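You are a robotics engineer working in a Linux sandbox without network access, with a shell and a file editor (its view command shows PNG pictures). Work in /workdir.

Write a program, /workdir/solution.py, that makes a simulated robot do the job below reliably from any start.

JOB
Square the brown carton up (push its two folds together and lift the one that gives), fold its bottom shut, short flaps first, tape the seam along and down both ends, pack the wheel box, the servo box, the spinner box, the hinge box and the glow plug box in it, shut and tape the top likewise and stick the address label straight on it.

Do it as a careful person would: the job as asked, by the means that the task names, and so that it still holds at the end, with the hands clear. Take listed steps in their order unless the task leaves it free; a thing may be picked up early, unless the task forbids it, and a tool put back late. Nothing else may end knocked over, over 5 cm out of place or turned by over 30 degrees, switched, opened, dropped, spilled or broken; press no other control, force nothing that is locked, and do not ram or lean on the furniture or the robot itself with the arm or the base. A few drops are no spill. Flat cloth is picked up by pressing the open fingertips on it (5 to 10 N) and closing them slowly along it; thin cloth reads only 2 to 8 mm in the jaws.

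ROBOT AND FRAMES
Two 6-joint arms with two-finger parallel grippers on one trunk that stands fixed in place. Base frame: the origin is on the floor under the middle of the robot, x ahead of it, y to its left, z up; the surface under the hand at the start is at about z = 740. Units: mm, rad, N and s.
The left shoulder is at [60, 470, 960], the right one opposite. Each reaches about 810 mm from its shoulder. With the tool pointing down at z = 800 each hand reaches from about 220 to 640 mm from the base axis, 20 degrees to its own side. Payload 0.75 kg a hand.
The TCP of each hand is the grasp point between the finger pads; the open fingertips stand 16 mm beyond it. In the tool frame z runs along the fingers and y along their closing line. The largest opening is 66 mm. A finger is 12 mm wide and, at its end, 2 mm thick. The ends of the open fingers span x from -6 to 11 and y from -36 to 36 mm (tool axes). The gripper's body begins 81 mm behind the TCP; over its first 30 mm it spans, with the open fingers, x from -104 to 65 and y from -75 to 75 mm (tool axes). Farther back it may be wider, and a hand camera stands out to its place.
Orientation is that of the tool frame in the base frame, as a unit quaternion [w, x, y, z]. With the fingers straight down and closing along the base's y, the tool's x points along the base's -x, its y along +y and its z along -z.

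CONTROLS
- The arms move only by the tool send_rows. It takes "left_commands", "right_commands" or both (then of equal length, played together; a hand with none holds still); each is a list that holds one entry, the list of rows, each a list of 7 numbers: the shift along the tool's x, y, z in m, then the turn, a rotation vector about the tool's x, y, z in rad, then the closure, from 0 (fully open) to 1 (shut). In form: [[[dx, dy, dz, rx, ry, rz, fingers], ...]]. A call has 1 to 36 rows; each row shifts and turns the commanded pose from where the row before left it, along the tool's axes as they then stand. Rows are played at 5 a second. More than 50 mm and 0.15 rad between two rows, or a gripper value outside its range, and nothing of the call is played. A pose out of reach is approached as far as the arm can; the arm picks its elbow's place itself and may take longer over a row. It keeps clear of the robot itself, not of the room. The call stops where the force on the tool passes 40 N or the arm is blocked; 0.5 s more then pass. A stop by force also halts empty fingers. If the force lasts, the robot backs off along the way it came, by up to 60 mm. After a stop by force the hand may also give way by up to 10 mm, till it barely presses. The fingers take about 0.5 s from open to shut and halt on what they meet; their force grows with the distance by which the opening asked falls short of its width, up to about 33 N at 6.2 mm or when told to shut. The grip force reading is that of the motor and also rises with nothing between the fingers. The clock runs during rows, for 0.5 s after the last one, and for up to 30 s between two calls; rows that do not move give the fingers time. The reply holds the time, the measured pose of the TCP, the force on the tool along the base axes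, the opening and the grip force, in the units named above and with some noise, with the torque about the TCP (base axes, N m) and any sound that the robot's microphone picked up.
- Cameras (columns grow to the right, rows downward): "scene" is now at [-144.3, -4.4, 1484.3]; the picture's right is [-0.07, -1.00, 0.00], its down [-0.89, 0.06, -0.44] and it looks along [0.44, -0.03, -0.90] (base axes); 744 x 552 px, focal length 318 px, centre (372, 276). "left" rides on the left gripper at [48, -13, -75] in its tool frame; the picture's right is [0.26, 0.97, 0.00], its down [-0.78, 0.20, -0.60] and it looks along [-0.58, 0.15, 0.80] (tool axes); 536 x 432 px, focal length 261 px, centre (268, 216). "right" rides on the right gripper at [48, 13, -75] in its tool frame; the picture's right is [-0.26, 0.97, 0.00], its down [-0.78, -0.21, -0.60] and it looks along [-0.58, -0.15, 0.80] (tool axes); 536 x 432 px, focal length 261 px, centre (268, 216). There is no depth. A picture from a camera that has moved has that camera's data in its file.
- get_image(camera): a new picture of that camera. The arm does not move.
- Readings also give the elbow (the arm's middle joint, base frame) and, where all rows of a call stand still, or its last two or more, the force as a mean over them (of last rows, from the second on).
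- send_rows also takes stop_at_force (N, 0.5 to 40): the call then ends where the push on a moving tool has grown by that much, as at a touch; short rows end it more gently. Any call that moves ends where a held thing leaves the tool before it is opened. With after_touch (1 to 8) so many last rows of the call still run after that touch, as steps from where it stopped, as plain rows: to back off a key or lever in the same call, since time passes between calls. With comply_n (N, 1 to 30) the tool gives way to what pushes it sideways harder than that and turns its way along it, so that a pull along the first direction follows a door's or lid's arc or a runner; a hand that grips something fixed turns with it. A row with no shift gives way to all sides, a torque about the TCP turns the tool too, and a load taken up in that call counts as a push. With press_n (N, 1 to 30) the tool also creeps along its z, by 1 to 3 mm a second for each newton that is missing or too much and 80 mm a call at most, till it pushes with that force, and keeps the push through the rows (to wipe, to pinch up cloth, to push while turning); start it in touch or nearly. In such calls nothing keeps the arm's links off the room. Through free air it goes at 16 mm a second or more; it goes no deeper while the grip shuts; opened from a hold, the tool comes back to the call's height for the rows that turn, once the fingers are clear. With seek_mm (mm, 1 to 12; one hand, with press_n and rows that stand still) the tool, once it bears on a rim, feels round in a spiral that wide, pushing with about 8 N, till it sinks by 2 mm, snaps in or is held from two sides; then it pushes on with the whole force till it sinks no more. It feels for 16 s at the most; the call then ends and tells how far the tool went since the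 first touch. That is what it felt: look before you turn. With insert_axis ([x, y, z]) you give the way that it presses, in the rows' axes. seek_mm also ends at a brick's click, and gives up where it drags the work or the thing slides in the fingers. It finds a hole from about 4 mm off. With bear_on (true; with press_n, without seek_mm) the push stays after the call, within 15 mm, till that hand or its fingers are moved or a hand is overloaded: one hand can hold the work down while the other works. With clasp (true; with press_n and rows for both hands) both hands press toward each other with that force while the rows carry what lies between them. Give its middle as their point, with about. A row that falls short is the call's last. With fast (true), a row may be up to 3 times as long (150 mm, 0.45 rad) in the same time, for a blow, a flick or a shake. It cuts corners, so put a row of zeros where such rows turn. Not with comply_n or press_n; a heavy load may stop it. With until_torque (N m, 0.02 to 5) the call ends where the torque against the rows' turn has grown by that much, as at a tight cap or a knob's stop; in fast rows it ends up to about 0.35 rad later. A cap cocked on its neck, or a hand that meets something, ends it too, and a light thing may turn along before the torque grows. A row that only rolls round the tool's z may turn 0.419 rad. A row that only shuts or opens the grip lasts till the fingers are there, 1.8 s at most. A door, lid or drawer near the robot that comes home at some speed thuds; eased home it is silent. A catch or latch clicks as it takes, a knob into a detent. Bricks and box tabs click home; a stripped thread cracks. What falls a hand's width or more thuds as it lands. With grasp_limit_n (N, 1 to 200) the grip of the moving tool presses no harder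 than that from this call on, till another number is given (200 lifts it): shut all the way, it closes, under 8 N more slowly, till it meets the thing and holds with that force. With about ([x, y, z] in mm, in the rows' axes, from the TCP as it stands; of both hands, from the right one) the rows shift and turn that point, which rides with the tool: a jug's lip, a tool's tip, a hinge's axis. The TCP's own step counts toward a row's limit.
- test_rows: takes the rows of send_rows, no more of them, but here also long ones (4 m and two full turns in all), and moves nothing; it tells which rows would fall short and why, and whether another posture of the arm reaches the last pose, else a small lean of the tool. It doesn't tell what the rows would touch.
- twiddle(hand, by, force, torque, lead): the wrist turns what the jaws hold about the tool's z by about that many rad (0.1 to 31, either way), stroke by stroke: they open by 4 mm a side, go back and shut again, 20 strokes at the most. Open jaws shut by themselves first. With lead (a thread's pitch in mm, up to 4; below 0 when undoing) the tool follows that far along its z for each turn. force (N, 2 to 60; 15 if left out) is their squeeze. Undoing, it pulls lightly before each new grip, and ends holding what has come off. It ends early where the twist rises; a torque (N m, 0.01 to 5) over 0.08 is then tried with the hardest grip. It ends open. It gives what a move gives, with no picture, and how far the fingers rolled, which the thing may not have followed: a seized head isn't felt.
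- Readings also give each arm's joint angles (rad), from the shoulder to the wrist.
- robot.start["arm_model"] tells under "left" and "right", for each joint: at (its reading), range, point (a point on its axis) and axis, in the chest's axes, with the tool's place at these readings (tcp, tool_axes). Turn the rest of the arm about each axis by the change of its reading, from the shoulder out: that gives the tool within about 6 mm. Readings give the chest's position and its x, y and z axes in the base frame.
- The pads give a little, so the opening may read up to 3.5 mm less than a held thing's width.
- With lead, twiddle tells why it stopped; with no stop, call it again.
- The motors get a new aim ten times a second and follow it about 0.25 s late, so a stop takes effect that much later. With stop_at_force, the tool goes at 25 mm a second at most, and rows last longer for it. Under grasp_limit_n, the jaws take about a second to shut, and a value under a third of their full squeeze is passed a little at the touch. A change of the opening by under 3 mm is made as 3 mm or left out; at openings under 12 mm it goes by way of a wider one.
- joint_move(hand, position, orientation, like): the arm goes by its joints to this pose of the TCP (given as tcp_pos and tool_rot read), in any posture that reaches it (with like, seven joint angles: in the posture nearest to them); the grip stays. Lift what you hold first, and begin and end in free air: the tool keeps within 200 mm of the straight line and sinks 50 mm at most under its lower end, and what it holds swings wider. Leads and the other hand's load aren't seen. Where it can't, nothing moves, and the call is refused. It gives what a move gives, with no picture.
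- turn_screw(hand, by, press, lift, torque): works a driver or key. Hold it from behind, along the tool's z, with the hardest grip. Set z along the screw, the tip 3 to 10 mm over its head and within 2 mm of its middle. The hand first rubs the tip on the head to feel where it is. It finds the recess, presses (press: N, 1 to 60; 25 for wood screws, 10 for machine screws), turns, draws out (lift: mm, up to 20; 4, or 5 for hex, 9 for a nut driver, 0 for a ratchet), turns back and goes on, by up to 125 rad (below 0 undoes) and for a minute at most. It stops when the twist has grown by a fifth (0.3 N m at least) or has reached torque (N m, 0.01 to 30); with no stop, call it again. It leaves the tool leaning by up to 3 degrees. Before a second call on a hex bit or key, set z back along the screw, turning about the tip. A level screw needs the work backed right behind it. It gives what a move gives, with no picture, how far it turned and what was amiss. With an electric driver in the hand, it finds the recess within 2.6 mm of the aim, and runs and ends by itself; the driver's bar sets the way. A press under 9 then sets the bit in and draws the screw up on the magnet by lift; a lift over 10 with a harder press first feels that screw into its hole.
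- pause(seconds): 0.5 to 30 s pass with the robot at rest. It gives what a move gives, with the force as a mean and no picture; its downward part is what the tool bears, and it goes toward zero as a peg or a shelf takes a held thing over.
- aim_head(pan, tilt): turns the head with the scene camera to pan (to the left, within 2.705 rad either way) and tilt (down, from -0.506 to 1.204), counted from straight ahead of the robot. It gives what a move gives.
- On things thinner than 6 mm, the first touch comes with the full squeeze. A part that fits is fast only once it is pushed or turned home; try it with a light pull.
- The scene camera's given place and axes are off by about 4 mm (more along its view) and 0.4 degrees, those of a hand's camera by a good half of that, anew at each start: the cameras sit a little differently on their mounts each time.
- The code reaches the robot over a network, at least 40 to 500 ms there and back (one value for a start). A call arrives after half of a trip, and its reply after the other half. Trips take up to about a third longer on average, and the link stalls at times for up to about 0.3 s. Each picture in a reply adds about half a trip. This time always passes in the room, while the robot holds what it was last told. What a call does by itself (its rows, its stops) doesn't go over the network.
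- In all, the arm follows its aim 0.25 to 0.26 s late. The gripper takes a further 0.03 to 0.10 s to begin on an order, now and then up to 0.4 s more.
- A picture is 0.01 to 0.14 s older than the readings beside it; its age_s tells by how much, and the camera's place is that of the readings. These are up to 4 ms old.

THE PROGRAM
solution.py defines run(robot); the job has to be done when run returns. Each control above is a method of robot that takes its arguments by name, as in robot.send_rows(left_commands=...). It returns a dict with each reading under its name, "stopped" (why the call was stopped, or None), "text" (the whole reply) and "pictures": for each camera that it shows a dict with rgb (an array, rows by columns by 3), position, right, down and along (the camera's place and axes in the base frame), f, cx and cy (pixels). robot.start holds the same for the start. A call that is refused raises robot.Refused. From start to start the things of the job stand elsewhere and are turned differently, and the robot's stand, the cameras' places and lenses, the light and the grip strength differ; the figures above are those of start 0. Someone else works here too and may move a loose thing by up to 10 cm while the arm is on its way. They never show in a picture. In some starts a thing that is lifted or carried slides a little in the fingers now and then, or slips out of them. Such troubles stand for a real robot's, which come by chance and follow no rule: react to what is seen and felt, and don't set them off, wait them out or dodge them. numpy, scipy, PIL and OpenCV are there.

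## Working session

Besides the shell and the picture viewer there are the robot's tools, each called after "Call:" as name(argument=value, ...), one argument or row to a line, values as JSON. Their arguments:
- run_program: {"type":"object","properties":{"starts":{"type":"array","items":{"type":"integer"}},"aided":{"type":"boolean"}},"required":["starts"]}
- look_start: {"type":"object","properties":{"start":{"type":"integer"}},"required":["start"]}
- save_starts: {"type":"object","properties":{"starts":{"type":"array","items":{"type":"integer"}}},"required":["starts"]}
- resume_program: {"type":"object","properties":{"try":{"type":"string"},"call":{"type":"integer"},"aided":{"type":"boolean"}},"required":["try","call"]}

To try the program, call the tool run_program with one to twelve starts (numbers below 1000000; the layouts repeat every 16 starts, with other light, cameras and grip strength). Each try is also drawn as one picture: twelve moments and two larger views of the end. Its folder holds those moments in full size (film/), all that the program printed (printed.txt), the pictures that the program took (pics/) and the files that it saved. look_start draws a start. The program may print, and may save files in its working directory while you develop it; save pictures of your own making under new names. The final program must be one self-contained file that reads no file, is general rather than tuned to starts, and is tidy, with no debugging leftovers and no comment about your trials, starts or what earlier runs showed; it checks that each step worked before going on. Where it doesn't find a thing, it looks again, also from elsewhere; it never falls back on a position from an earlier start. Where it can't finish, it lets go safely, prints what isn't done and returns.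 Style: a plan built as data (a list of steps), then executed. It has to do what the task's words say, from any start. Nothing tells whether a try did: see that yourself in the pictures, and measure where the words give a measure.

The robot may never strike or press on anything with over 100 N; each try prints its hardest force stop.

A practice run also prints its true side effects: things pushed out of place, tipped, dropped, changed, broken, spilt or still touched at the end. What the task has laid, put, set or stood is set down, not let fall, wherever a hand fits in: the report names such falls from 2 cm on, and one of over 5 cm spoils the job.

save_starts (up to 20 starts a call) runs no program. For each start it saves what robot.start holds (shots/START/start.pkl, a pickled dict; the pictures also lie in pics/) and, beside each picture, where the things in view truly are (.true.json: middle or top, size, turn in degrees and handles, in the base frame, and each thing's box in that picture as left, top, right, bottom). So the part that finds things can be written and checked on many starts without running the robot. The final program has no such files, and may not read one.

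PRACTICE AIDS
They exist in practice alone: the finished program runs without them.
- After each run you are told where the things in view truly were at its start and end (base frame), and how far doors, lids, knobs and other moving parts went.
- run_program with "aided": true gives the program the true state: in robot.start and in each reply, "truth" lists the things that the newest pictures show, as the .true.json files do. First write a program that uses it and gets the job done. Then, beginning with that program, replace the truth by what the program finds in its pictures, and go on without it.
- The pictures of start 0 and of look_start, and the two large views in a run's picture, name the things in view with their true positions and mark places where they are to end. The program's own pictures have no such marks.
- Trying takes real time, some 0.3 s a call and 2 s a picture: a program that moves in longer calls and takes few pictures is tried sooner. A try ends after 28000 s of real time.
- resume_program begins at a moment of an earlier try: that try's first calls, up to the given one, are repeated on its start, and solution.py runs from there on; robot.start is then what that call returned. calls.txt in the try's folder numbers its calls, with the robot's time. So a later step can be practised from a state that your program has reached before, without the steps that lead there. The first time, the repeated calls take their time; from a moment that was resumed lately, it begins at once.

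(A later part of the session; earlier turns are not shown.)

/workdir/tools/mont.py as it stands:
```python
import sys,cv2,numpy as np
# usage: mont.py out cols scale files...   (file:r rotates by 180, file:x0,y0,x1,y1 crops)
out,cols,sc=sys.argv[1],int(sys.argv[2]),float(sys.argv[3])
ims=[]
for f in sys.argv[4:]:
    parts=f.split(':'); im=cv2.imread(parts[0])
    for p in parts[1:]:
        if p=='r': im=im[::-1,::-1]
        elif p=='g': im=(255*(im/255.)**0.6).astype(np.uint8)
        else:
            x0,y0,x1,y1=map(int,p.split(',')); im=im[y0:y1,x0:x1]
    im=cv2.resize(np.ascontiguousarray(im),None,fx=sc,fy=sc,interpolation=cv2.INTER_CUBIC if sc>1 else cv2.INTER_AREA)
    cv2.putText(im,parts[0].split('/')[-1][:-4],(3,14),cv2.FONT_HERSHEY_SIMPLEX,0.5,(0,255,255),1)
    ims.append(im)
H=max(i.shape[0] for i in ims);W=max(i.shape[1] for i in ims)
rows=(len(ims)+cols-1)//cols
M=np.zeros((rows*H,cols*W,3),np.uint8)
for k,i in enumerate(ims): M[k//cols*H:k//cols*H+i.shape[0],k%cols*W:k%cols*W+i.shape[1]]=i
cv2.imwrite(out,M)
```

```bash
cd /workdir; M=1 L=1 W=200 tools/brief 119 158 20 24 | cut -c1-190 | head -120
```

```text
== 20 fold the long top flaps (call 277, 598s, cpu 40)
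 way long_fold l {facing: 1, tilt: 3, lean: -10} cost 2.9 slack 0.44 q5 0.50 q3 1.14 {}
 way long_fold r {facing: 1, tilt: 3, lean: -10} cost 3.9 slack 0.57 q5 0.38 q3 1.92 {}
 m 278 605s l[525 63 905] e[-2.1 0.8 -2.4] 0.3 F[8 -6 0] w0.0 g25 r[317 -241 902] e[0.1 0.2 1.6] 0.4 F[7 3 -1] w0.0 g25
 look v075s 279 
 m 280 606s l[505 37 883] e[-1.9 0.6 -0.4] 0.2 F[2 -1 3] w0.0 g25 r[336 -214 880] e[0.4 -0.9 1.9] 0.4 F[-4 -3 2] w0.0 g25
 m 281 607s l[505 37 883] e[-1 0.8 -3.7] 0.5 F[-6 4 0] w0.0 g25 r[336 -214 880] e[-0.3 2.2 -0.6] 0.3 F[-6 -2 1] w0.0 g25
 m 282 608s l[505 37 883] e[-0.3 -0.4 -1.3] 0.4 F[2 -1 -3] w0.0 g25 r[336 -214 880] e[1.6 0.8 -0.6] 0.2 F[6 4 -3] w0.0 g25
 m 283 613s l[433 -60 847] e[7.7 2.2 7.9] 1.4 F[3 -1 8] w0.0 g24 r[408 -117 850] e[1.6 1 8.8] 0.9 F[-7 -8 16] w0.0 g25
 m 285 631s l[466 -18 957] e[1.5 0.9 -4.3] 0.4 F[0 1 -5] w0.0 g25 r[375 -160 954] e[1 0.4 -3.2] 0.4 F[0 1 -5] w0.0 g25
 look v076s 286 
 carton upright [426 -84] az 146 corner 89 [50 92 54 92] sup 0.95
== 21 take the tape gun for the top (call 286, 631s, cpu 41)
 look v077s 287 
 m 288 636s l[330 420 1080] e[-3 3.6 3.1] 0.6 F[5 -2 1] w0.0 g25 r[330 -420 1080] e[1.3 1.3 1.5] 0.6 F[0 0 -4] w0.0 g25
 look v078s 289 
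 way work_with_the_gun r {tilt: 44, roll: 9, swivel: 30} cost 19.4 slack 0.34 q5 0.29 q3 0.81 {own stand: 11}
 m 290 643s r[467 -514 895] e[0.6 -2.9 -0.6] 0.4 F[1 0 0] w50.1 g0
 look v079r 291 
 m 292 644s r[513 -504 830] e[-0.5 -2.8 0.3] 0.4 F[-5 1 2] w50.1 g0
 m 293 645s r[513 -504 830] e[1.8 0 -0.9] 0.6 F[1 -1 2] w50.1 g0
 m 294 646s r[513 -504 830] e[0.8 1.5 -1.1] 0.5 F[6 -1 -4] w50.1 g0
 m 295 648s r[518 -494 770] e[-0.2 -0 -2.5] 0.6 F[-5 1 4] w50.1 g0
 m 296 650s r[518 -494 770] e[1 0.5 -2.2] 0.4 F[-6 -1 5] w23.2 g32
 m 298 660s r[587 -189 1143] e[-3.7 7 -15.1] 2.3 F[-13 -4 -11] w21.6 g31
 look v080s 299 
 gun (array([-1.4, 1.9, 5.6]), array([0 , -3.4, 0]))
== 22 tape the top (call 299, 660s, cpu 42)
 way hold_on_both_flaps l {tilt: 50, facing: 1} cost 2.2 slack 0.53 q5 0.45 q3 1.50 {}
 m 300 667s l[373 -48 920] e[1.4 0.2 -3.6] 0.9 F[-4 7 1] w66.0 g0
 look v081s 301 
 m 302 668s l[373 -48 920] e[0.3 -1.7 -4.1] 1.3 F[3 -9 -2] w66.0 g0
 m 303 669s l[373 -48 920] e[-0.5 0.1 0.7] 0.8 F[3 -8 -3] w66.0 g0
 m 304 672s l[373 -48 834] e[3.1 -4.6 20.7] 2.4 F[0 -1 10] w66.0 g0
 m 305 673s r[583 -192 1142] e[-0.9 8.4 -19.2] 2.9 F[15 4 1] w21.6 g32
 m 306 675s r[583 -192 999] e[-4.4 4.2 -11.2] 1.7 F[2 0 -1] w21.6 g32
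 m 307 676s r[583 -192 999] e[-0.9 0.8 -10.2] 1.2 F[2 0 -5] w21.6 g32
 m 308 677s r[583 -192 999] e[0.7 -0.9 -9.9] 1.1 F[1 1 -8] w21.6 g32
 m 309 678s r[561 -178 990] e[2.1 -0.7 -8] 0.7 F[11 4 -6] w21.6 g32
 TEXT 310 [heard: rip]
 m 310 680s r[543 -165 990] e[7.8 -7.6 -5.9] 2.0 F[13 2 -5] w21.6 g32
 TEXT 311 [heard: rip, rip, rip, rip]
 m 311 686s r[452 -101 1031] e[2.3 -0.6 14.5] 2.3 F[8 4 5] w21.6 g31
 m 312 687s l[373 -28 894] e[-0.7 -1.4 3.5] 1.1 F[3 -6 -2] w66.0 g0
 way hold_beside_the_seam l {lean: 0.6} cost 1.3 slack 0.46 q5 0.73 q3 1.35 {}
 m 313 690s l[443 -27 933] e[-0.5 0.6 2.6] 0.8 F[0 -1 -3] w0.0 g25
 m 315 693s l[429 -11 906] e[0.2 -0.3 -1.9] 0.5 F[-6 6 0] w0.0 g26
 m 316 695s l[429 -11 840] e[1.4 -2.5 13.5] 1.2 F[0 2 11] w0.0 g25
 TEXT 317 [heard: rip, rip, rip, rip]
 m 318 705s r[176 92 952] e[-1.3 -1.6 -9.4] 2.4 F[2 -7 -2] w21.6 g32
 m 319 708s r[182 93 926] e[-0.7 -3 -14.8] 2.5 F[-2 11 -8] w21.6 g32
 m 320 709s r[189 89 926] e[-2.7 -1.9 -15.7] 2.5 F[-3 12 -7] w21.6 g32
 m 321 710s r[192 87 926] e[-5.7 -1 -15.1] 2.3 F[-5 13 -9] w21.6 g32
 TEXT 322 [heard: rip]
 m 322 710s r[195 84 926] e[-9 0 -13.9] 2.3 F[-5 13 -8] w21.6 g32
 TEXT 323 [heard: rip, snap, rip]
 m 323 716s r[242 46 1018] e[-2.4 0.1 -10.1] 1.4 F[1 11 -4] w21.9 g32
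 m 324 718s l[429 -11 906] e[0.3 0.5 -2.1] 0.5 F[-1 -1 -4] w0.0 g25
 m 325 720s l[578 79 1059] e[-0.7 -2.6 -4.7] 0.6 F[6 -3 -3] w0.0 g25
 m 327 727s l[330 420 1080] e[1.4 -0.5 2.8] 0.6 F[5 -1 2] w0.0 g25
 TEXT 328 [heard: snap]
 m 328 731s r[583 -192 1114] e[0.9 -0.1 -5.2] 0.3 F[-12 -4 -10] w21.9 g32
 m 329 732s r[583 -192 1142] e[1.8 0.1 -4.1] 0.4 F[-12 -4 -9] w21.9 g32
 look v082s 330 
 carton upright [427 -84] az 146 corner 89 [81 92 86 92] sup 0.94
 look v083s 331 
 tape [221 216 219 219 216 216 216 218 214 215 219 214 210 210 210]
== 23 put the tape gun back after the top (call 331, 732s, cpu 43)
 look v084s 332 
 gun (array([0.4, -1.8, 1.6]), array([-0 , 0.1, -0]))
 m 333 734s r[585 -192 1142] e[3.2 -3.5 -9.6] 1.3 F[-13 -3 -10] w21.9 g32
 TEXT 334 [heard: thud, thud, stopped in row 31 (right hand): the held thing left the tool; the commanded pose is now the measured one]
 TROUBLE a move was cut short: stopped in row 31 (right hand): the held thing left the tool; the commanded pose is now the measured one
 m 334 741s r[516 -492 774] e[-23.1 -51.5 207.8] 74.6 F[4 0 2] w0.0 g23
 m 337 744s l[329 420 1082] e[-0.2 0.1 0.3] 0.1 F[1 0 -1] w20.0 g0 r[494 -544 982] e[0.4 0.4 -0.7] 0.0 F[2 0 0] w20.0 g0
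 m 338 746s l[328 420 1142] e[1 -1.1 0.6] 0.6 F[-6 1 -6] w20.0 g0
 m 339 747s r[508 -530 1039] e[0.7 -0.5 -0.8] 0.2 F[-13 0 -4] w20.0 g0
 look v085s 340 
 m 341 752s l[330 420 1080] e[-2 0.3 1.6] 0.5 F[2 -1 1] w20.0 g0 r[330 -420 1080] e[0.2 1.1 0.9] 0.5 F[6 2 4] w20.0 g0
 look v086s 342 
 m 343 754s r[505 -477 956] e[-2.4 0.9 1.8] 0.2 F[-10 0 -4] w66.0 g0
 look v087r 344 
 m 345 756s r[535 -548 956] e[-0.4 0.4 -1.5] 0.4 F[-11 1 -2] w66.0 g0
 look v088r 346 
 m 347 760s r[535 -405 956] e[1.2 -0.5 -2.1] 0.3 F[10 0 0] w66.0 g0
 look v089r 348 
 TROUBLE the tape gun is not to be seen
 look v090s 349 
 m 350 762s r[330 -420 1080] e[2.1 -1.4 1.4] 0.9 F[6 0 3] w66.0 g0
 look v091s 351 
 m 352 764s r[505 -477 956] e[-1.3 0.3 0.1] 0.3 F[-11 0 -2] w66.0 g0
 look v092r 353 
 m 354 767s r[535 -548 956] e[0.5 0.4 -1.1] 0.3 F[-11 1 -2] w66.0 g0
 look v093r 355 
 m 356 770s r[535 -405 956] e[0.6 -0.2 -2.4] 0.2 F[12 0 1] w66.0 g0
 look v094r 357 
 TROUBLE the tape gun is not to be seen
 look v095s 358 
 m 359 772s r[330 -420 1080] e[3.2 -0.3 0.5] 0.9 F[6 0 3] w66.0 g0
 look v096s 360 
 m 361 775s r[505 -477 956] e[-0.8 -1.2 0.5] 0.4 F[-9 0 -4] w66.0 g0
 look v097r 362 
 m 363 777s r[535 -548 956] e[0.7 -0.5 -0.8] 0.4 F[-11 1 -1] w66.0 g0
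 look v098r 364 
 m 365 780s r[535 -405 956] e[1.8 -1.1 -2.4] 0.1 F[6 0 -2] w66.0 g0
 look v099r 366 
 TROUBLE the tape gun is not to be seen
 look v100s 367 
 m 368 783s r[330 -420 1080] e[1.8 -0.6 0.2] 0.9 F[5 1 4] w66.0 g0
 look v101s 369 
 m 370 785s r[505 -477 956] e[-2.3 0.6 -2.3] 0.5 F[-10 0 -2] w66.0 g0
 look v102r 371 
 m 372 787s r[535 -548 956] e[0.9 0.2 -3.1] 0.3 F[-11 2 -2] w66.0 g0
 look v103r 373 
 m 374 791s r[535 -405 956] e[2.1 -1 -3.2] 0.2 F[11 0 0] w66.0 g0
 look v104r 375 
 TROUBLE the tape gun is not to be seen
 look v105s 376 
 m 377 793s r[330 -420 1080] e[2.7 -0.4 1.3] 1.0 F[6 1 3] w66.0 g0
 look v106s 378 
```

View /workdir/runs/119_start158/film.png

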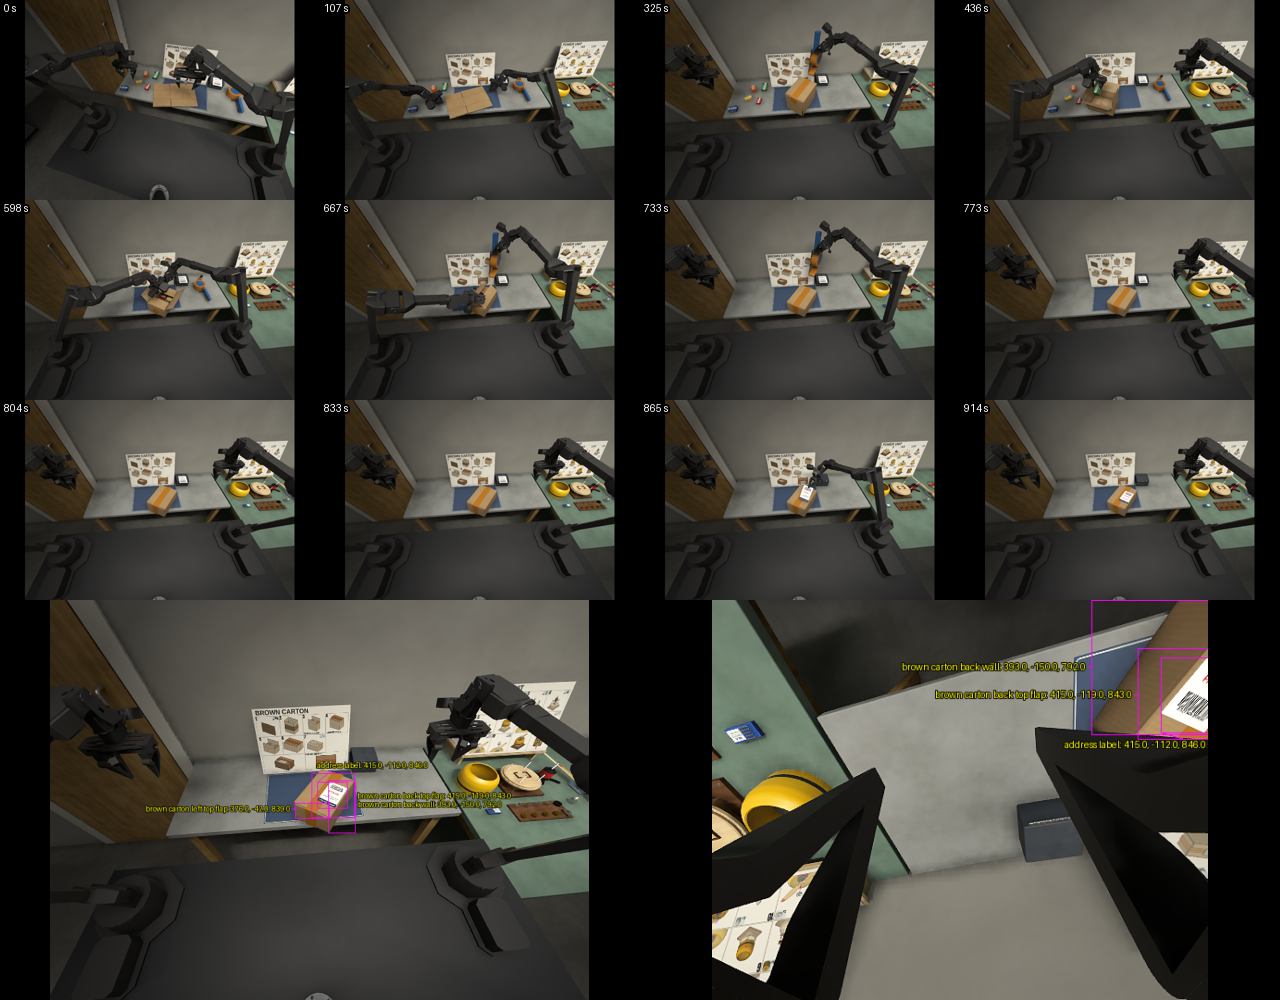

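```bash
cd /workdir; grep -n "TEXT" runs/119_start165/out.txt | grep -v "heard: \(rip\|snap\)" | cut -c1-260; M=1 L=1 W=200 tools/brief 119 165 3 5 | cut -c1-190 | head -70
```

```text
68:     TEXT 75 ['stopped in row 14 (left hand): the force on the tool passed its limit at 50 N (the readings are from after the stop); the commanded pose is now the measured one']
71:     TEXT 78 ['stopped in row 31 (left hand): the force on the tool passed its limit at 40 N (the readings are from after the stop); the commanded pose is now the measured one']
== 3 square the carton up (call 59, 101s, cpu 16)
 way push_on_the_folds l {facing: 1, skew: -15, offset: -34} cost 6.5 slack 0.48 q5 0.51 q3 1.61 {}
 way push_on_the_folds r {facing: 1, skew: -15, offset: -34} cost 5.0 slack 0.48 q5 0.73 q3 2.37 {}
 m 60 112s l[552 151 1029] e[-3.2 -0.9 -2.3] 0.3 F[-5 4 2] w0.0 g15
 m 62 119s l[313 21 816] e[2.2 0.4 1.4] 0.2 F[-2 4 2] w0.0 g15 r[351 -387 814] e[2.3 0.9 0.8] 0.8 F[2 0 3] w0.0 g22
 look v027s 63 
 m 64 123s l[313 21 748] e[0.6 -0.8 5.3] 0.6 F[-7 16 15] w0.0 g16 r[351 -387 748] e[3 -0.3 3.8] 0.8 F[-10 -2 18] w0.0 g22
 m 65 125s l[313 21 760] e[-1.5 2 -3] 0.5 F[-3 4 2] w0.0 g15 r[351 -387 768] e[3.9 -0.2 0] 0.8 F[-2 0 3] w0.0 g22
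 m 66 126s l[313 17 754] e[0.1 0 0.8] 0.3 F[-4 5 2] w0.0 g15 r[351 -383 761] e[4.1 0.5 0.5] 0.8 F[-2 0 4] w0.0 g23
 m 67 128s l[313 17 754] e[0.3 -0.4 0.9] 0.3 F[-4 5 3] w0.0 g15 r[351 -383 760] e[4.1 0.5 -0.3] 0.7 F[-4 -1 4] w0.0 g22
 m 68 129s l[313 17 754] e[0.3 -0.7 1] 0.3 F[-3 4 3] w0.0 g15 r[351 -383 760] e[3.3 0.2 -1.1] 0.5 F[1 -1 -4] w0.0 g22
 m 69 130s l[313 17 754] e[0.4 -1 1] 0.3 F[-3 4 2] w0.0 g16 r[351 -383 761] e[4.6 -0.1 0.8] 0.9 F[2 0 -5] w0.0 g21
 m 70 132s l[314 5 754] e[1.8 5.4 -0.5] 0.6 F[-9 21 12] w0.0 g16 r[350 -371 760] e[5.7 -7.8 0.9] 1.5 F[4 -13 0] w0.0 g22
 m 71 133s l[314 3 754] e[2.1 6.3 -0.6] 0.6 F[-9 24 14] w0.0 g16 r[349 -370 759] e[7.7 -9.6 0.9] 2.0 F[4 -15 0] w0.0 g21
 m 72 137s l[314 6 762] e[1.1 5.8 -8.3] 1.1 F[4 -1 -6] w0.0 g16 r[345 -329 857] e[6.9 -4.7 5.6] 1.7 F[0 -8 0] w0.0 g22
 m 73 143s l[320 -31 921] e[14.9 15.5 -16.2] 2.5 F[0 22 -3] w0.0 g15 r[332 -213 899] e[5.5 -10.1 -3.7] 1.7 F[1 -19 2] w0.0 g23
 TEXT 75 [stopped in row 14 (left hand): the force on the tool passed its limit at 50 N (the readings are from after the stop); the commanded pose is now the measured one]
 TROUBLE a move was cut short: stopped in row 14 (left hand): the force on the tool passed its limit at 50 N (the readings are from after the stop); the commanded pose is now the measured on
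 m 75 164s l[307 83 812] e[6.8 -52.2 -0.5] 8.4 F[3 -4 -3] w0.0 g15 r[337 -262 927] e[-5.8 37.8 -29.3] 0.8 F[0 -1 -1] w0.0 g22
 TEXT 78 [stopped in row 31 (left hand): the force on the tool passed its limit at 40 N (the readings are from after the stop); the commanded pose is now the measured one]
 TROUBLE a move was cut short: stopped in row 31 (left hand): the force on the tool passed its limit at 40 N (the readings are from after the stop); the commanded pose is now the measured on
 m 78 173s l[313 21 816] e[10.4 -6.6 1.2] 19.6 F[3 -4 0] w0.0 g17 r[351 -387 814] e[-15.2 175.8 86.1] 19.5 F[1 0 2] w0.0 g21
 way push_on_the_folds l {facing: 1, skew: 0, offset: 0} cost 4.6 slack 0.55 q5 0.37 q3 1.77 {}
 way push_on_the_folds r {facing: -1, skew: 0, offset: 0} cost 4.8 slack 0.61 q5 0.72 q3 1.95 {}
 way push_on_the_folds l {facing: 1, skew: 0, offset: 0} cost 4.6 slack 0.55 q5 0.37 q3 1.77 {}
 way push_on_the_folds r {facing: -1, skew: 0, offset: 0} cost 4.8 slack 0.61 q5 0.72 q3 1.95 {}
 m 79 181s l[342 48 816] e[3 -2.7 13.2] 1.5 F[-2 3 6] w0.0 g16 r[375 -221 964] e[-0.8 -0.7 3.1] 0.7 F[0 0 -5] w0.0 g22
 look v028s 80 
 m 81 184s l[450 99 869] e[-1.5 -3 5.7] 0.5 F[6 -5 -2] w0.0 g15
 m 83 190s l[330 420 1080] e[0 -3.8 3.1] 0.9 F[5 -2 2] w0.0 g15 r[330 -420 1080] e[-2.5 -4.3 3.6] 1.1 F[2 0 -3] w0.0 g21
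 look v029s 84 
 carton lying [437 -55] az -1 corner 88 [-0 1 0 1] sup 0.86
 way push_on_the_folds l {facing: -1, skew: 0, offset: 0} cost 5.1 slack 0.39 q5 0.63 q3 1.36 {}
 way push_on_the_folds r {facing: -1, skew: 0, offset: 0} cost 4.3 slack 0.52 q5 0.69 q3 1.73 {}
 m 85 195s l[443 77 816] e[-2.2 -0.9 -1.8] 0.4 F[-7 4 1] w0.0 g15 r[437 -190 964] e[1.7 -1.9 1.5] 0.5 F[-6 -3 0] w0.0 g22
 look v030s 86 
 m 87 201s l[443 77 748] e[0.4 -1.8 5.5] 0.4 F[-12 12 14] w0.0 g15 r[437 -190 748] e[1.8 1.8 5.1] 0.8 F[-9 -6 10] w0.0 g22
 m 88 205s l[443 77 760] e[-3.5 1 -5] 1.1 F[-6 4 3] w0.0 g15 r[437 -190 919] e[-1.5 -0.1 3.7] 0.6 F[-2 0 2] w0.0 g22
 m 89 211s l[440 -27 921] e[-2.5 -0.8 -8] 0.9 F[-5 4 -2] w0.0 g15 r[437 -210 898] e[1.3 -2.3 8] 1.3 F[1 1 1] w0.0 g22
 m 91 233s l[443 87 812] e[2.1 0.6 -1.4] 0.3 F[6 -5 -4] w0.0 g15 r[435 -260 926] e[-1.7 -1.9 0.6] 0.6 F[7 2 -3] w0.0 g22
 look v031s 92 
 carton lying [435 -113] az -2 corner 72 [0 1 0 1] sup 0.92
 m 93 237s l[330 420 1080] e[1.2 0.9 1.4] 0.7 F[6 -1 3] w0.0 g15
 look v032s 94 
 carton lying [435 -113] az -2 corner 72 [0 1 0 1] sup 0.92
== 4 stand it bottom up (call 94, 237s, cpu 23)
 way lift_by_the_flap r {tilt: 25, lag: 10, swerve: 10, facing: -1} cost 8.3 slack 0.49 q5 0.37 q3 0.58 {}
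 m 95 244s r[280 -130 909] e[0.2 1.9 6.8] 1.2 F[0 2 2] w43.7 g0
 look v033s 96 
 m 97 246s r[324 -123 888] e[0.8 2.3 5.7] 0.8 F[-2 -5 2] w43.7 g0
 m 98 248s r[324 -123 888] e[1.2 4 7.3] 0.5 F[-6 -6 9] w8.9 g28
 m 99 254s r[432 -50 976] e[0.9 -2.8 7.4] 1.5 F[-7 -7 0] w2.7 g28
 m 100 257s r[432 -50 976] e[0.6 -2.6 7.5] 1.5 F[3 3 2] w44.3 g0
 m 101 258s r[433 -58 1040] e[-0.3 -0.3 2.1] 0.7 F[-11 -9 -5] w44.3 g0
 look v034s 102 
 carton bottom up [397 -109] az 139 corner 83 [-1 2 2 -1] sup 0.88
 CHECK FAILED stand it bottom up
 way carry_by_the_flaps l {facing: 1, lean: 0, tilt: 12, place: array([380 , -92 , 2.4])} cost 1.9 slack 0.54 q5 1.31 q3 0.66 {}
 way carry_by_the_flaps r {facing: 1, lean: 0, tilt: 12, place: array([380 , -92 , 2.4])} cost 1.0 slack 0.38 q5 1.60 q3 0.73 {}
 m 103 264s l[313 -35 1029] e[0.5 -3.3 -2.1] 0.1 F[-6 14 -6] w40.1 g0 r[482 -182 1029] e[1.2 -1.8 3.2] 0.6 F[-5 -1 0] w40.3 g0
 look v035s 104 
 m 105 266s l[313 -35 974] e[0.7 -0.7 -3.6] 0.3 F[5 -12 2] w40.1 g0 r[482 -182 974] e[-0 -4 1.6] 0.3 F[12 7 2] w40.3 g0
 m 106 268s l[313 -35 974] e[-2.4 -0.9 -4.4] 0.7 F[2 -8 1] w3.2 g28 r[482 -182 974] e[5.2 -13.2 1.1] 1.3 F[13 1 -1] w3.2 g28
 m 107 270s l[294 -20 974] e[-3.9 -0.1 -5.1] 1.0 F[3 -10 3] w3.0 g28 r[466 -164 974] e[6.2 -11.2 2.8] 1.3 F[14 3 2] w3.2 g28
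 m 108 272s l[294 -20 974] e[-1.8 -0.7 -4.9] 0.5 F[6 -10 2] w30.0 g0 r[466 -164 974] e[0.4 -3.1 3.3] 0.6 F[9 6 2] w30.2 g0
 m 109 274s l[294 -20 1029] e[-2.8 -0.2 -1.7] 0.3 F[-5 11 -4] w30.0 g0 r[466 -164 1029] e[0.1 -1.6 4.3] 0.8 F[-9 -7 -6] w30.2 g0
 look v036s 110 
 carton bottom up [385 -99] az 141 corner 80 [-1 1 1 -3] sup 0.88
== 5 fold the short bottom flaps (call 110, 274s, cpu 26)
 way short_fold l {side: 1, lean: 22, deepest: 172} cost 2.3 slack 0.41 q5 0.93 q3 0.88 {other arm: 7}
```

```bash
cd /workdir; M=1 L=1 W=200 tools/brief 119 166 15 16 | cut -c1-170 | head -70;  M=1 L=1 W=200 tools/brief 119 160 16 17 | cut -c1-170 | head -40; M=1 L=1 W=200 tools/brief 119 162 2 3 | cut -c1-170 | head -40
```

```text
== 15 pack the spinner box (call 232, 516s, cpu 33)
 way carrying_aside l {quarter: 1, pitch: 17, skew: 0, side: 1, spot: array([522., 209., 1]), name: spinner box} cost 6.9 slack 0.25 q5 0.66 q3 0.97 {carton: 8}
 m 233 523s l[567 181 855] e[0 0.3 -2.7] 0.4 F[-4 2 1] w58.0 g0
 look v062l 234 
 m 235 524s l[570 165 814] e[-0.2 0.5 -0.9] 0.4 F[-8 4 2] w66.1 g0
 look v063l 236 
 m 237 526s l[574 151 776] e[0.5 -0.1 -1.2] 0.5 F[-10 5 2] w66.1 g0
 m 238 528s l[574 151 776] e[1.8 -1.2 -0.4] 0.6 F[-4 3 3] w58.0 g26
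 m 239 529s l[574 151 826] e[0.7 -0.6 -3.4] 0.2 F[0 0 -4] w58.0 g25
 TEXT 240 [stopped in row 6 (left hand): the held thing left the tool; the commanded pose is now the measured one]
 TROUBLE a move was cut short: stopped in row 6 (left hand): the held thing left the tool; the commanded pose is now the measured one
 m 240 532s l[520 210 829] e[23 9.9 4.4] 1.4 F[2 -1 1] w0.0 g19
 m 243 535s l[543 220 833] e[-0.2 0.3 -0.1] 0.2 F[-1 1 -1] w19.9 g0 r[326 -422 1084] e[0.2 0.3 0.4] 0.1 F[2 0 0] w19.9 g0
 m 244 539s l[527 230 1140] e[1.4 0.5 1.3] 0.3 F[-9 5 -8] w19.9 g0
 m 245 540s r[326 -422 1144] e[-1.3 0.5 0.5] 0.5 F[-5 -1 -6] w19.9 g0
 m 246 542s l[376 49 962] e[1.3 1.5 -1.9] 0.1 F[1 -2 3] w65.2 g0
 look v064l 247 
 look v065s 248 
 CHECK FAILED pack the spinner box
 m 249 544s r[330 -420 1080] e[-0.4 0.6 3.2] 0.7 F[7 1 4] w19.9 g0
 way carrying_aside l {quarter: 1, pitch: 17, skew: 0, side: 0, spot: array([522., 209., 1]), name: spinner box} cost 3.3 slack 0.39 q5 0.65 q3 1.24 {carton: 12}
 m 250 548s l[557 227 858] e[0 0.6 -0.3] 0.3 F[1 -1 2] w58.2 g0
 look v066l 251 
 m 252 549s l[568 222 815] e[-0.2 0.9 -1.2] 0.3 F[-7 3 2] w66.1 g0
 m 253 550s l[568 222 815] e[0.5 0.6 -1.6] 0.2 F[-6 4 1] w66.1 g0
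 m 254 551s l[568 222 815] e[-0.8 -1.2 -0.7] 0.5 F[0 0 -4] w66.1 g0
 look v067l 255 
 m 256 553s l[578 216 777] e[-0.2 -1 -1.8] 0.5 F[-7 4 2] w66.1 g0
 m 257 555s l[578 216 777] e[1 -2.3 -1.8] 0.4 F[-7 4 2] w54.0 g26
 m 258 556s l[578 216 827] e[-1.2 -2.1 -3.8] 0.6 F[0 1 -3] w54.0 g26
 m 259 558s l[520 210 827] e[-0.1 -0 -2.9] 0.5 F[8 -5 -3] w54.0 g26
 m 260 560s l[520 210 777] e[-1.4 -0.8 -1.7] 0.6 F[1 -1 2] w54.0 g26
 m 261 562s l[520 210 777] e[-2.1 -0.7 -2.2] 0.5 F[-1 0 2] w63.0 g0
 m 262 563s l[503 221 844] e[0.7 -1.6 -1] 0.5 F[6 -4 -3] w63.0 g0
 way grasp_of_a_box l {quarter: 0, name: spinner box} cost 2.9 slack 0.33 q5 1.23 q3 1.04 {carton: 8}
 m 263 566s l[537 232 858] e[0.3 -1.5 -1.6] 0.2 F[-10 3 1] w58.0 g0
 look v068l 264 
 m 265 568s l[528 220 815] e[-0.1 -1.3 -0.6] 0.5 F[2 0 2] w61.9 g0
 m 266 569s l[528 220 815] e[-0.2 -0.9 -1.6] 0.4 F[5 -2 -2] w61.9 g0
 m 267 570s l[528 220 815] e[-1.2 -0.9 -2.3] 0.3 F[11 -4 -2] w61.9 g0
 look v069l 268 
 m 269 572s l[522 211 777] e[-1 -0.4 -0.9] 0.5 F[2 0 3] w61.9 g0
 m 270 574s l[522 211 777] e[-1.5 -0.9 -1.8] 0.5 F[0 0 5] w40.3 g26
 m 271 576s l[504 221 897] e[0.2 -0.7 -2.2] 0.2 F[9 -4 -2] w40.3 g26
 look v070s 272 
 carton upright [388 40] az 65 corner 94 [-47 0 -48 0] sup 0.98
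 way lowering_into_the_carton l {name: spinner box, lie: array([56., 42., 40])} cost 1.6 slack 0.42 q5 0.83 q3 0.91 {}
 m 273 580s l[376 49 962] e[-0.7 0.5 -1.5] 0.3 F[-5 7 -2] w40.3 g25
 look v071s 274 
 m 275 583s l[421 34 782] e[-2.4 1.1 -2.7] 0.5 F[1 -2 2] w40.3 g26
 m 276 585s l[421 34 782] e[-2.6 1.2 -3.1] 0.5 F[-1 2 2] w49.3 g0
 m 277 587s l[376 49 962] e[-1.6 -1.8 -2.1] 0.5 F[-7 9 -2] w49.3 g0
== 16 pack the hinge box (call 277, 587s, cpu 38)
 way grasp_of_a_box l {quarter: 0, name: hinge box} cost 2.4 slack 0.76 q5 0.50 q3 2.33 {}
 m 278 590s l[347 385 843] e[0.2 -1.4 1.2] 0.4 F[6 -1 -2] w56.3 g0
 look v072l 279 
 m 280 592s l[349 373 800] e[-0.9 0.7 1.6] 0.3 F[1 0 4] w60.2 g0
 m 281 593s l[349 373 800] e[-1.4 -1 -1.1] 0.2 F[-5 2 2] w60.2 g0
 m 282 594s l[349 373 800] e[0.1 -0.7 -0.4] 0.2 F[-1 0 -5] w60.2 g0
 look v073l 283 
 m 284 596s l[350 362 762] e[0.1 -0.6 -0.8] 0.3 F[-2 1 3] w60.2 g0
 m 285 598s l[350 362 762] e[0.8 -1.4 -1.2] 0.2 F[-3 1 3] w38.4 g26
 m 286 599s l[331 369 882] e[-0.2 -1.1 -1.2] 0.4 F[0 -1 -4] w38.4 g26
 look v074s 287 
 carton upright [388 40] az 65 corner 94 [-47 0 -48 0] sup 0.98
 way lowering_into_the_carton l {name: hinge box, lie: array([58., 40., 20])} cost 3.8 slack 0.19 q5 1.44 q3 0.81 {}
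 m 288 604s l[367 30 962] e[-1 -0.6 -4.6] 0.4 F[-8 10 -4] w38.4 g26
 look v075s 289 
 m 290 607s l[335 4 773] e[-0.7 -0.8 -0.7] 0.3 F[-6 11 7] w38.4 g26
 m 291 609s l[335 4 773] e[-0.6 -1.7 -2.6] 0.4 F[-3 5 4] w47.3 g0
== 16 pack the hinge box (call 239, 545s, cpu 41)
 way grasp_of_a_box l {quarter: 0, name: hinge box} cost 2.0 slack 0.69 q5 0.58 q3 1.93 {}
 m 240 548s l[443 337 843] e[0.7 -3.1 -0.4] 0.3 F[6 -2 -3] w56.0 g0
 look v067l 241 
 m 242 550s l[447 322 800] e[0.6 -2.1 -0.2] 0.4 F[-4 2 2] w60.0 g0
 m 243 551s l[447 322 800] e[0.1 -1.7 -1.7] 0.3 F[6 -2 -4] w60.0 g0
 m 244 552s l[447 322 800] e[0.6 0.1 -1.4] 0.1 F[3 -1 -5] w60.0 g0
 look v068l 245 
 m 246 555s l[451 311 762] e[3 0.8 0.9] 0.6 F[-5 2 3] w60.0 g0
 m 247 557s l[451 311 762] e[3.2 -0.2 1] 0.8 F[-4 2 3] w0.0 g26
 TROUBLE the fingers have missed the hinge box
 m 250 562s l[447 322 800] e[1 -0.7 -0.5] 0.2 F[6 -2 -4] w60.0 g0 r[330 -420 1080] e[0.4 -0.4 1.4] 0.5 F[-5 -1 -4] w0.0 g26
 m 251 566s l[330 0 962] e[-0 0 -2] 0.5 F[-7 11 -3] w66.0 g0
 look v069l 252 
 look v070s 253 
 CHECK FAILED pack the hinge box
 way grasp_of_a_box l {quarter: 0, name: hinge box} cost 2.2 slack 0.83 q5 0.45 q3 2.21 {}
 m 254 573s l[387 389 843] e[-0.1 -0.1 1.3] 0.2 F[6 -2 -2] w56.0 g0
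 look v071l 255 
 m 256 574s l[392 373 800] e[-0.1 -0.3 1.6] 0.1 F[-5 2 3] w60.0 g0
 m 257 576s l[392 373 800] e[1.8 -0.8 -0.6] 0.2 F[-5 2 2] w60.0 g0
 m 258 577s l[392 373 800] e[2.1 -0.8 -0.6] 0.4 F[6 -1 -4] w60.0 g0
 look v072l 259 
 m 260 579s l[397 362 762] e[2.3 0.3 0.8] 0.5 F[-4 1 3] w60.0 g0
 m 261 581s l[397 362 762] e[4.2 0.4 0.2] 0.6 F[-4 1 1] w38.1 g33
 m 262 583s l[378 369 882] e[2.8 -1 0.2] 0.5 F[0 -2 -5] w38.1 g33
 look v073s 263 
 carton upright [351 11] az 66 corner 92 [-46 -0 -47 0] sup 0.97
 way lowering_into_the_carton l {name: hinge box, lie: array([58., 40., 20])} cost 4.4 slack 0.17 q5 1.38 q3 0.76 {}
 m 264 588s l[330 0 962] e[-1.4 -2.2 -4.3] 0.7 F[-6 12 -3] w38.1 g32
 look v074s 265 
 m 266 592s l[299 -27 773] e[0 -1.6 -0.5] 0.7 F[-6 11 5] w38.1 g33
 m 267 594s l[299 -27 773] e[-0.6 -3.4 0.3] 0.9 F[-5 11 5] w46.9 g0
 m 268 596s l[330 0 962] e[0 -2 -4.6] 0.9 F[0 -1 -4] w47.1 g0
== 17 pack the glow plug box (call 268, 596s, cpu 44)
 way grasp_of_a_box l {quarter: 0, name: glow plug box} cost 2.0 slack 0.76 q5 0.47 q3 2.09 {}
 m 269 601s l[367 259 843] e[0.7 -1.7 -0.2] 0.5 F[6 -3 -2] w52.1 g0
 look v075l 270 
 m 271 602s l[371 245 800] e[1.5 -1.3 0.8] 0.6 F[-4 3 3] w56.1 g0
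 m 272 604s l[371 245 800] e[1.7 -1.2 -1.3] 0.5 F[-6 3 2] w56.1 g0
== 2 make room for the carton (call 34, 42s, cpu 7)
 way push_on_the_folds l {facing: 1, skew: 0, offset: -18} cost 5.4 slack 0.45 q5 0.52 q3 1.53 {}
 way push_on_the_folds r {facing: 1, skew: 0, offset: -18} cost 3.6 slack 0.33 q5 0.77 q3 2.04 {}
 way carrying_aside l {quarter: 0, pitch: 17, skew: 0, side: 0, spot: array([426., 249., 1]), name: wheel box} cost 1.8 slack 0.62 q5 0.77 q3 1.76 {}
 m 35 50s l[419 229 844] e[3.1 0.8 -0.1] 0.3 F[-5 3 2] w66.0 g0
 look v022l 36 
 m 37 52s l[413 217 801] e[1.9 0.8 -0.5] 0.3 F[2 0 3] w66.0 g0
 m 38 53s l[413 217 801] e[-0.8 -0.6 -2] 0.2 F[6 -4 -3] w66.0 g0
 m 39 54s l[413 217 801] e[-0.8 -0.6 -1.2] 0.2 F[5 -4 -4] w66.0 g0
 look v023l 40 
 m 41 56s l[409 206 763] e[-1 -1.1 0.7] 0.3 F[-2 2 3] w66.0 g0
 m 42 58s l[409 206 763] e[-0.5 -1.7 0.5] 0.2 F[-5 2 2] w0.0 g26
 TROUBLE the fingers have missed the wheel box
 m 45 63s l[413 217 801] e[-0.6 -0.5 -2.1] 0.3 F[-1 0 -4] w66.0 g0 r[330 -420 1080] e[-0.5 0.5 0.7] 0.2 F[-1 1 2] w66.0 g0
 m 46 67s l[330 420 1080] e[0.5 -1 0.4] 0.7 F[6 -1 2] w66.0 g0
 look v024s 47 
 way push_on_the_folds l {facing: 1, skew: 0, offset: -18} cost 5.4 slack 0.45 q5 0.52 q3 1.53 {}
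 way push_on_the_folds r {facing: 1, skew: 0, offset: -18} cost 3.6 slack 0.33 q5 0.77 q3 2.04 {}
== 3 square the carton up (call 47, 67s, cpu 14)
 way push_on_the_folds l {facing: 1, skew: 0, offset: -18} cost 5.4 slack 0.45 q5 0.52 q3 1.53 {}
 way push_on_the_folds r {facing: 1, skew: 0, offset: -18} cost 3.6 slack 0.33 q5 0.77 q3 2.04 {}
 m 48 77s l[591 260 1023] e[-2 2.1 -4.3] 0.7 F[-5 2 2] w0.0 g26
 m 50 83s l[406 123 816] e[-1.1 -1.1 -0.4] 0.7 F[-4 4 2] w0.0 g26 r[408 -287 814] e[0.7 -0.5 0.8] 0.5 F[1 0 2] w0.0 g26
 look v025s 51 
 m 52 86s l[406 123 748] e[-0.2 -2.8 4.5] 0.8 F[-6 7 11] w0.0 g26 r[408 -287 748] e[2.9 -1.4 4.4] 0.7 F[-12 -6 17] w0.0 g26
 m 53 88s l[406 123 759] e[-2.2 -0.6 -2.4] 0.4 F[-2 1 1] w0.0 g26 r[408 -287 768] e[1.8 -1.4 -0.6] 0.2 F[-4 -1 3] w0.0 g26
 m 54 90s l[406 119 753] e[0.7 -0.7 -0] 0.2 F[-4 3 4] w0.0 g26 r[408 -283 762] e[2 -0.1 -1] 0.3 F[-4 -2 3] w0.0 g26
 m 55 91s l[406 107 753] e[2.8 4.7 -0.8] 0.6 F[-6 13 8] w0.0 g26 r[408 -271 762] e[4.8 -6.1 -1.4] 0.8 F[-6 -8 4] w0.0 g26
 m 56 92s l[406 103 753] e[6 8.7 -0.9] 1.0 F[-8 18 11] w0.0 g26 r[408 -266 762] e[6.4 -11.2 -2] 1.2 F[-5 -15 7] w0.0 g25
 m 57 94s l[406 100 753] e[7.5 10.6 -0.8] 0.8 F[-11 22 14] w0.0 g26 r[408 -264 763] e[7.6 -13.9 -2.9] 1.6 F[-5 -18 7] w0.0 g26
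 m 58 97s l[406 108 761] e[1.6 7.6 -7.9] 0.9 F[5 -1 -7] w0.0 g26 r[408 -228 862] e[3.4 -2.8 -0.9] 0.8 F[0 -4 -3] w0.0 g26
 m 59 102s l[407 -27 920] e[0.4 1.1 -7.2] 0.6 F[1 2 -6] w0.0 g25 r[408 -210 903] e[1.3 -2.2 -1.8] 0.5 F[1 -1 2] w0.0 g25
 m 61 123s l[406 87 811] e[-0.2 -1.5 -3.4] 0.3 F[5 -4 -4] w0.0 g26 r[408 -260 931] e[0.2 -0.4 -1.5] 0.3 F[0 1 -4] w0.0 g26
 look v026s 62 
 carton lying [425 -82] az 1 corner 86 [-0 1 0 1] sup 0.86
 m 63 126s l[529 141 901] e[-1.2 -1.8 -4.3] 0.6 F[2 -1 -4] w0.0 g26
 m 65 131s l[330 420 1080] e[2.6 0.2 2.7] 0.7 F[0 -1 -3] w0.0 g26
 look v027s 66 
 carton lying [424 -82] az 1 corner 86 [0 1 -0 1] sup 0.87
```

```bash
cd /workdir; ls runs/119_start165/film; python3 tools/mont.py v/a.png 3 2 runs/119_start165/v027s.png:250,200,520,400 runs/119_start165/v028s.png:250,200,520,400 runs/119_start165/v029s.png:250,200,520,400; cat tools/sq2; grep -h -A14 "== 3 square" runs/119_start*/out.txt | grep -c x
```

```text
00_0s.png
01_80s.png
02_211s.png
03_367s.png
04_476s.png
05_576s.png
06_672s.png
07_728s.png
08_786s.png
09_876s.png
10_909s.png
11_972s.png
#!/usr/bin/env python3
# squaring: right tip height above its touch level through the pushes; outcome
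import sys,glob,re
for run in sys.argv[1:]:
  for d in sorted(glob.glob(f'/workdir/runs/{int(run):03d}_start*')):
    try: t=open(d+'/out.txt').read()
    except Exception: continue
    for m in re.finditer(r'(    m [^\n]*\n)   touch[^\n]*\n   touch[^\n]*\n((?:    m [^\n]*\n)+)   excess (\S+)',t):
        P=lambda l:[list(map(float,re.findall(r'-?\d+\.?\d*',h))) for h in re.split(r' r\[',l.split('l[')[1])]
        a=P(m[1]); M=[P(l) for l in m[2].strip('\n').split('\n') if ' l[' in l and ' r[' in l]
        z=lambda m,j:m[j][2]+m[j][5]
        print(d.split('/')[-1].ljust(13),'RF%2d'%a[1][9],'R',' '.join('%4.1f'%(z(b,1)-z(a,1)) for b in M[:-1]).ljust(36),'| L %.1f'%(z(M[-2],0)-z(a,0)),'| push L%d R%d'%(M[-2][0][8],M[-2][1][8]),'excess %.0f'%float(m[3]))
3
```

View /workdir/v/a.png

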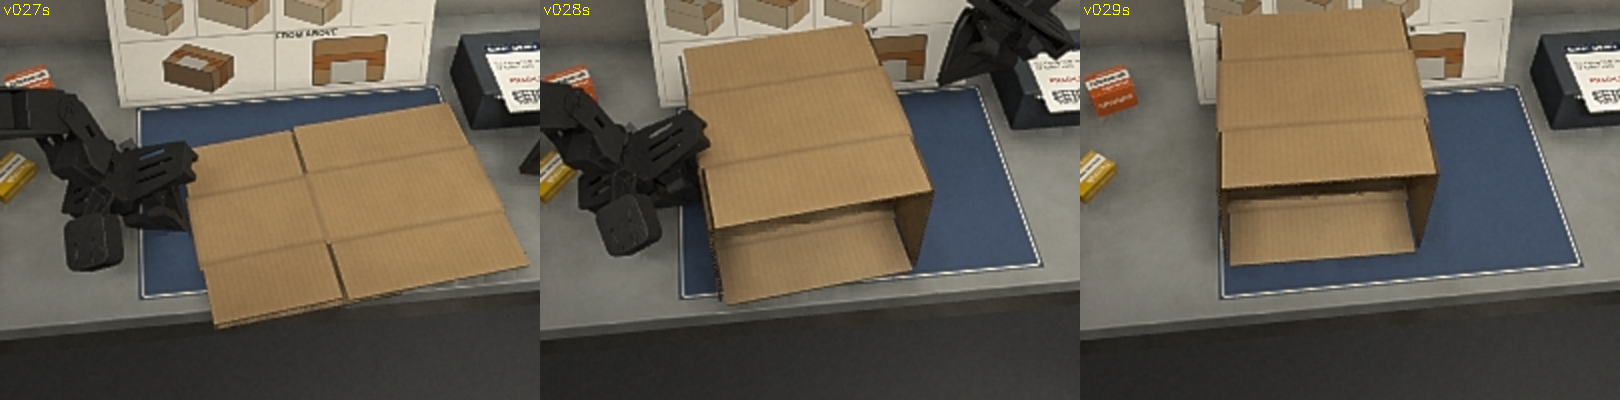

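```bash
cd /workdir; F=""; for s in 161 162 163 164 165 166 155 156 157 175; do d=runs/119_start$s; F="$F $(ls $d/v*l.png | tail -1):90,40,450,340:g $(ls $d/v*r.png | tail -1):90,40,450,340:g"; done; python3 tools/mont.py v/a.png 5 0.85 $F; grep -h "   tape \[\|   on \|   held" runs/119_start*/out.txt | cut -c1-110
```

```text
   tape [  0   0   0   0   0 214 216 213 217 219 215 204 203 196 192]
   tape [139 143 150 157]
   tape [219 221 220 220 218 216 217 217 216 215 216 190 191 188 185]
   tape [159 152 153 156]
   held [4.4 0.1] 0.3 1.00
   on [ 0.6 34.2] 0.2 1.00
   tape [  0 222 218 216 217 217 218 212 218 216 220 206 203 201 205]
   tape [147 146 149 146]
   tape [223 219 219 219 221 216 220 219 216 220 225 204 207 208 207]
   tape [162 162 170 183]
   held [0.8 1.6] 0.8 1.00
   on [ 0.5 33.6] -0.2 1.00
   tape [  0   0   0   0   0 214 217 218 215 216 213 207 201 205 201]
   tape [143 140 154 158]
   tape [219 216 216 218 214 215 219 213 217 218 217 198 199 200 200]
   tape [157 147 141 156]
   held [ 2.6 -3.7] 1.4 0.97
   on [-1.4 33.2] -0.4 1.00
   tape [  0   0   0 216 215 214 215 215 215 216 220 211 204 205 205]
   tape [136 136 140 142]
   tape [221 216 219 219 216 216 216 218 214 215 219 214 210 210 210]
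   tape [147 156 156 165]
   held [ 3.4 -1. ] 0.5 1.00
   on [-2.9 33.8] -0.6 1.00
   tape [221 219 217 215 217 215 217 214 218 219 218 193 189 187 185]
   tape [140 136 137 137]
   tape [221 219 218 221 218 219 215 215 213 210 212 174 166 167 170]
   tape [135 134 134 144]
   held [0.9 2.5] 1.3 1.00
   on [-0.7 34.8] -0.4 1.00
   tape [  0   0   0   0   0 216 215 214 217 214 214 204 203 200 202]
   tape [136 134 142 151]
   tape [215 217 219 218 214 214 220 217 214 213 215 192 198 202 200]
   tape [155 147 146 147]
   held [0.2 3.1] 0.6 1.00
   on [-0.5 35.4] 0.0 1.00
   tape [  0   0   0   0   0 216 216 210 215 214 214 199 196 192 197]
   tape [138 137 145 155]
   tape [217 215 213 215 215 215 213 214 214 216 215 188 189 186 186]
   tape [152 142 146 149]
   held [-0.5  0.6] 0.7 1.00
   on [-1.7 34.2] -0.1 1.00
   tape [  0   0 215 214 215 215 213 213 212 214 213 209 204 199 201]
   tape [139 134 135 144]
   tape [216 216 217 216 214 213 214 216 215 213 216 208 206 207 205]
   tape [155 160 170 175]
   held [1.6 0.1] 0.2 1.00
   on [-1.1 33.7] -0.0 1.00
   tape [  0   0 219 217 214 215 216 214 216 217 215 206 199 199 198]
   tape [149 150 157 148]
   tape [219 217 218 218 217 216 214 217 215 217 219 204 201 203 202]
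   tape [158 158 158 169]
   held [2.7 1.7] 0.1 1.00
   on [-1.  34.8] -0.1 1.00
   tape [  0   0 216 216 217 214 213 215 213 215 215 199 195 193 192]
   tape [139 144 143 150]
   tape [221 217 217 218 217 218 217 217 215 217 218 190 191 189 186]
   tape [143 136 144 152]
   held [ 1.8 -0. ] 0.3 1.00
   on [ 0.7 34.6] -0.1 1.00
   tape [221 216 217 215 215 213 215 217 216 218 216 211 203 204 208]
   tape [137 132 128 130]
   tape [218 216 216 218 218 217 217 220 217 218 218 200 206 205 203]
   tape [149 156 165 177]
   held [2.4 1.2] 1.6 1.00
   on [ 0.2 34.7] -0.4 1.00
   tape [222 218 215 217 213 214 214 212 216 217 214 204 200 201 201]
   tape [149 146 143 142]
   tape [219 212 217 217 218 214 211 220 213 216 216 210 211 211 209]
   tape [153 153 160 168]
   held [-0. -2.] 1.1 1.00
   on [-0.2 34. ] -0.7 1.00
```

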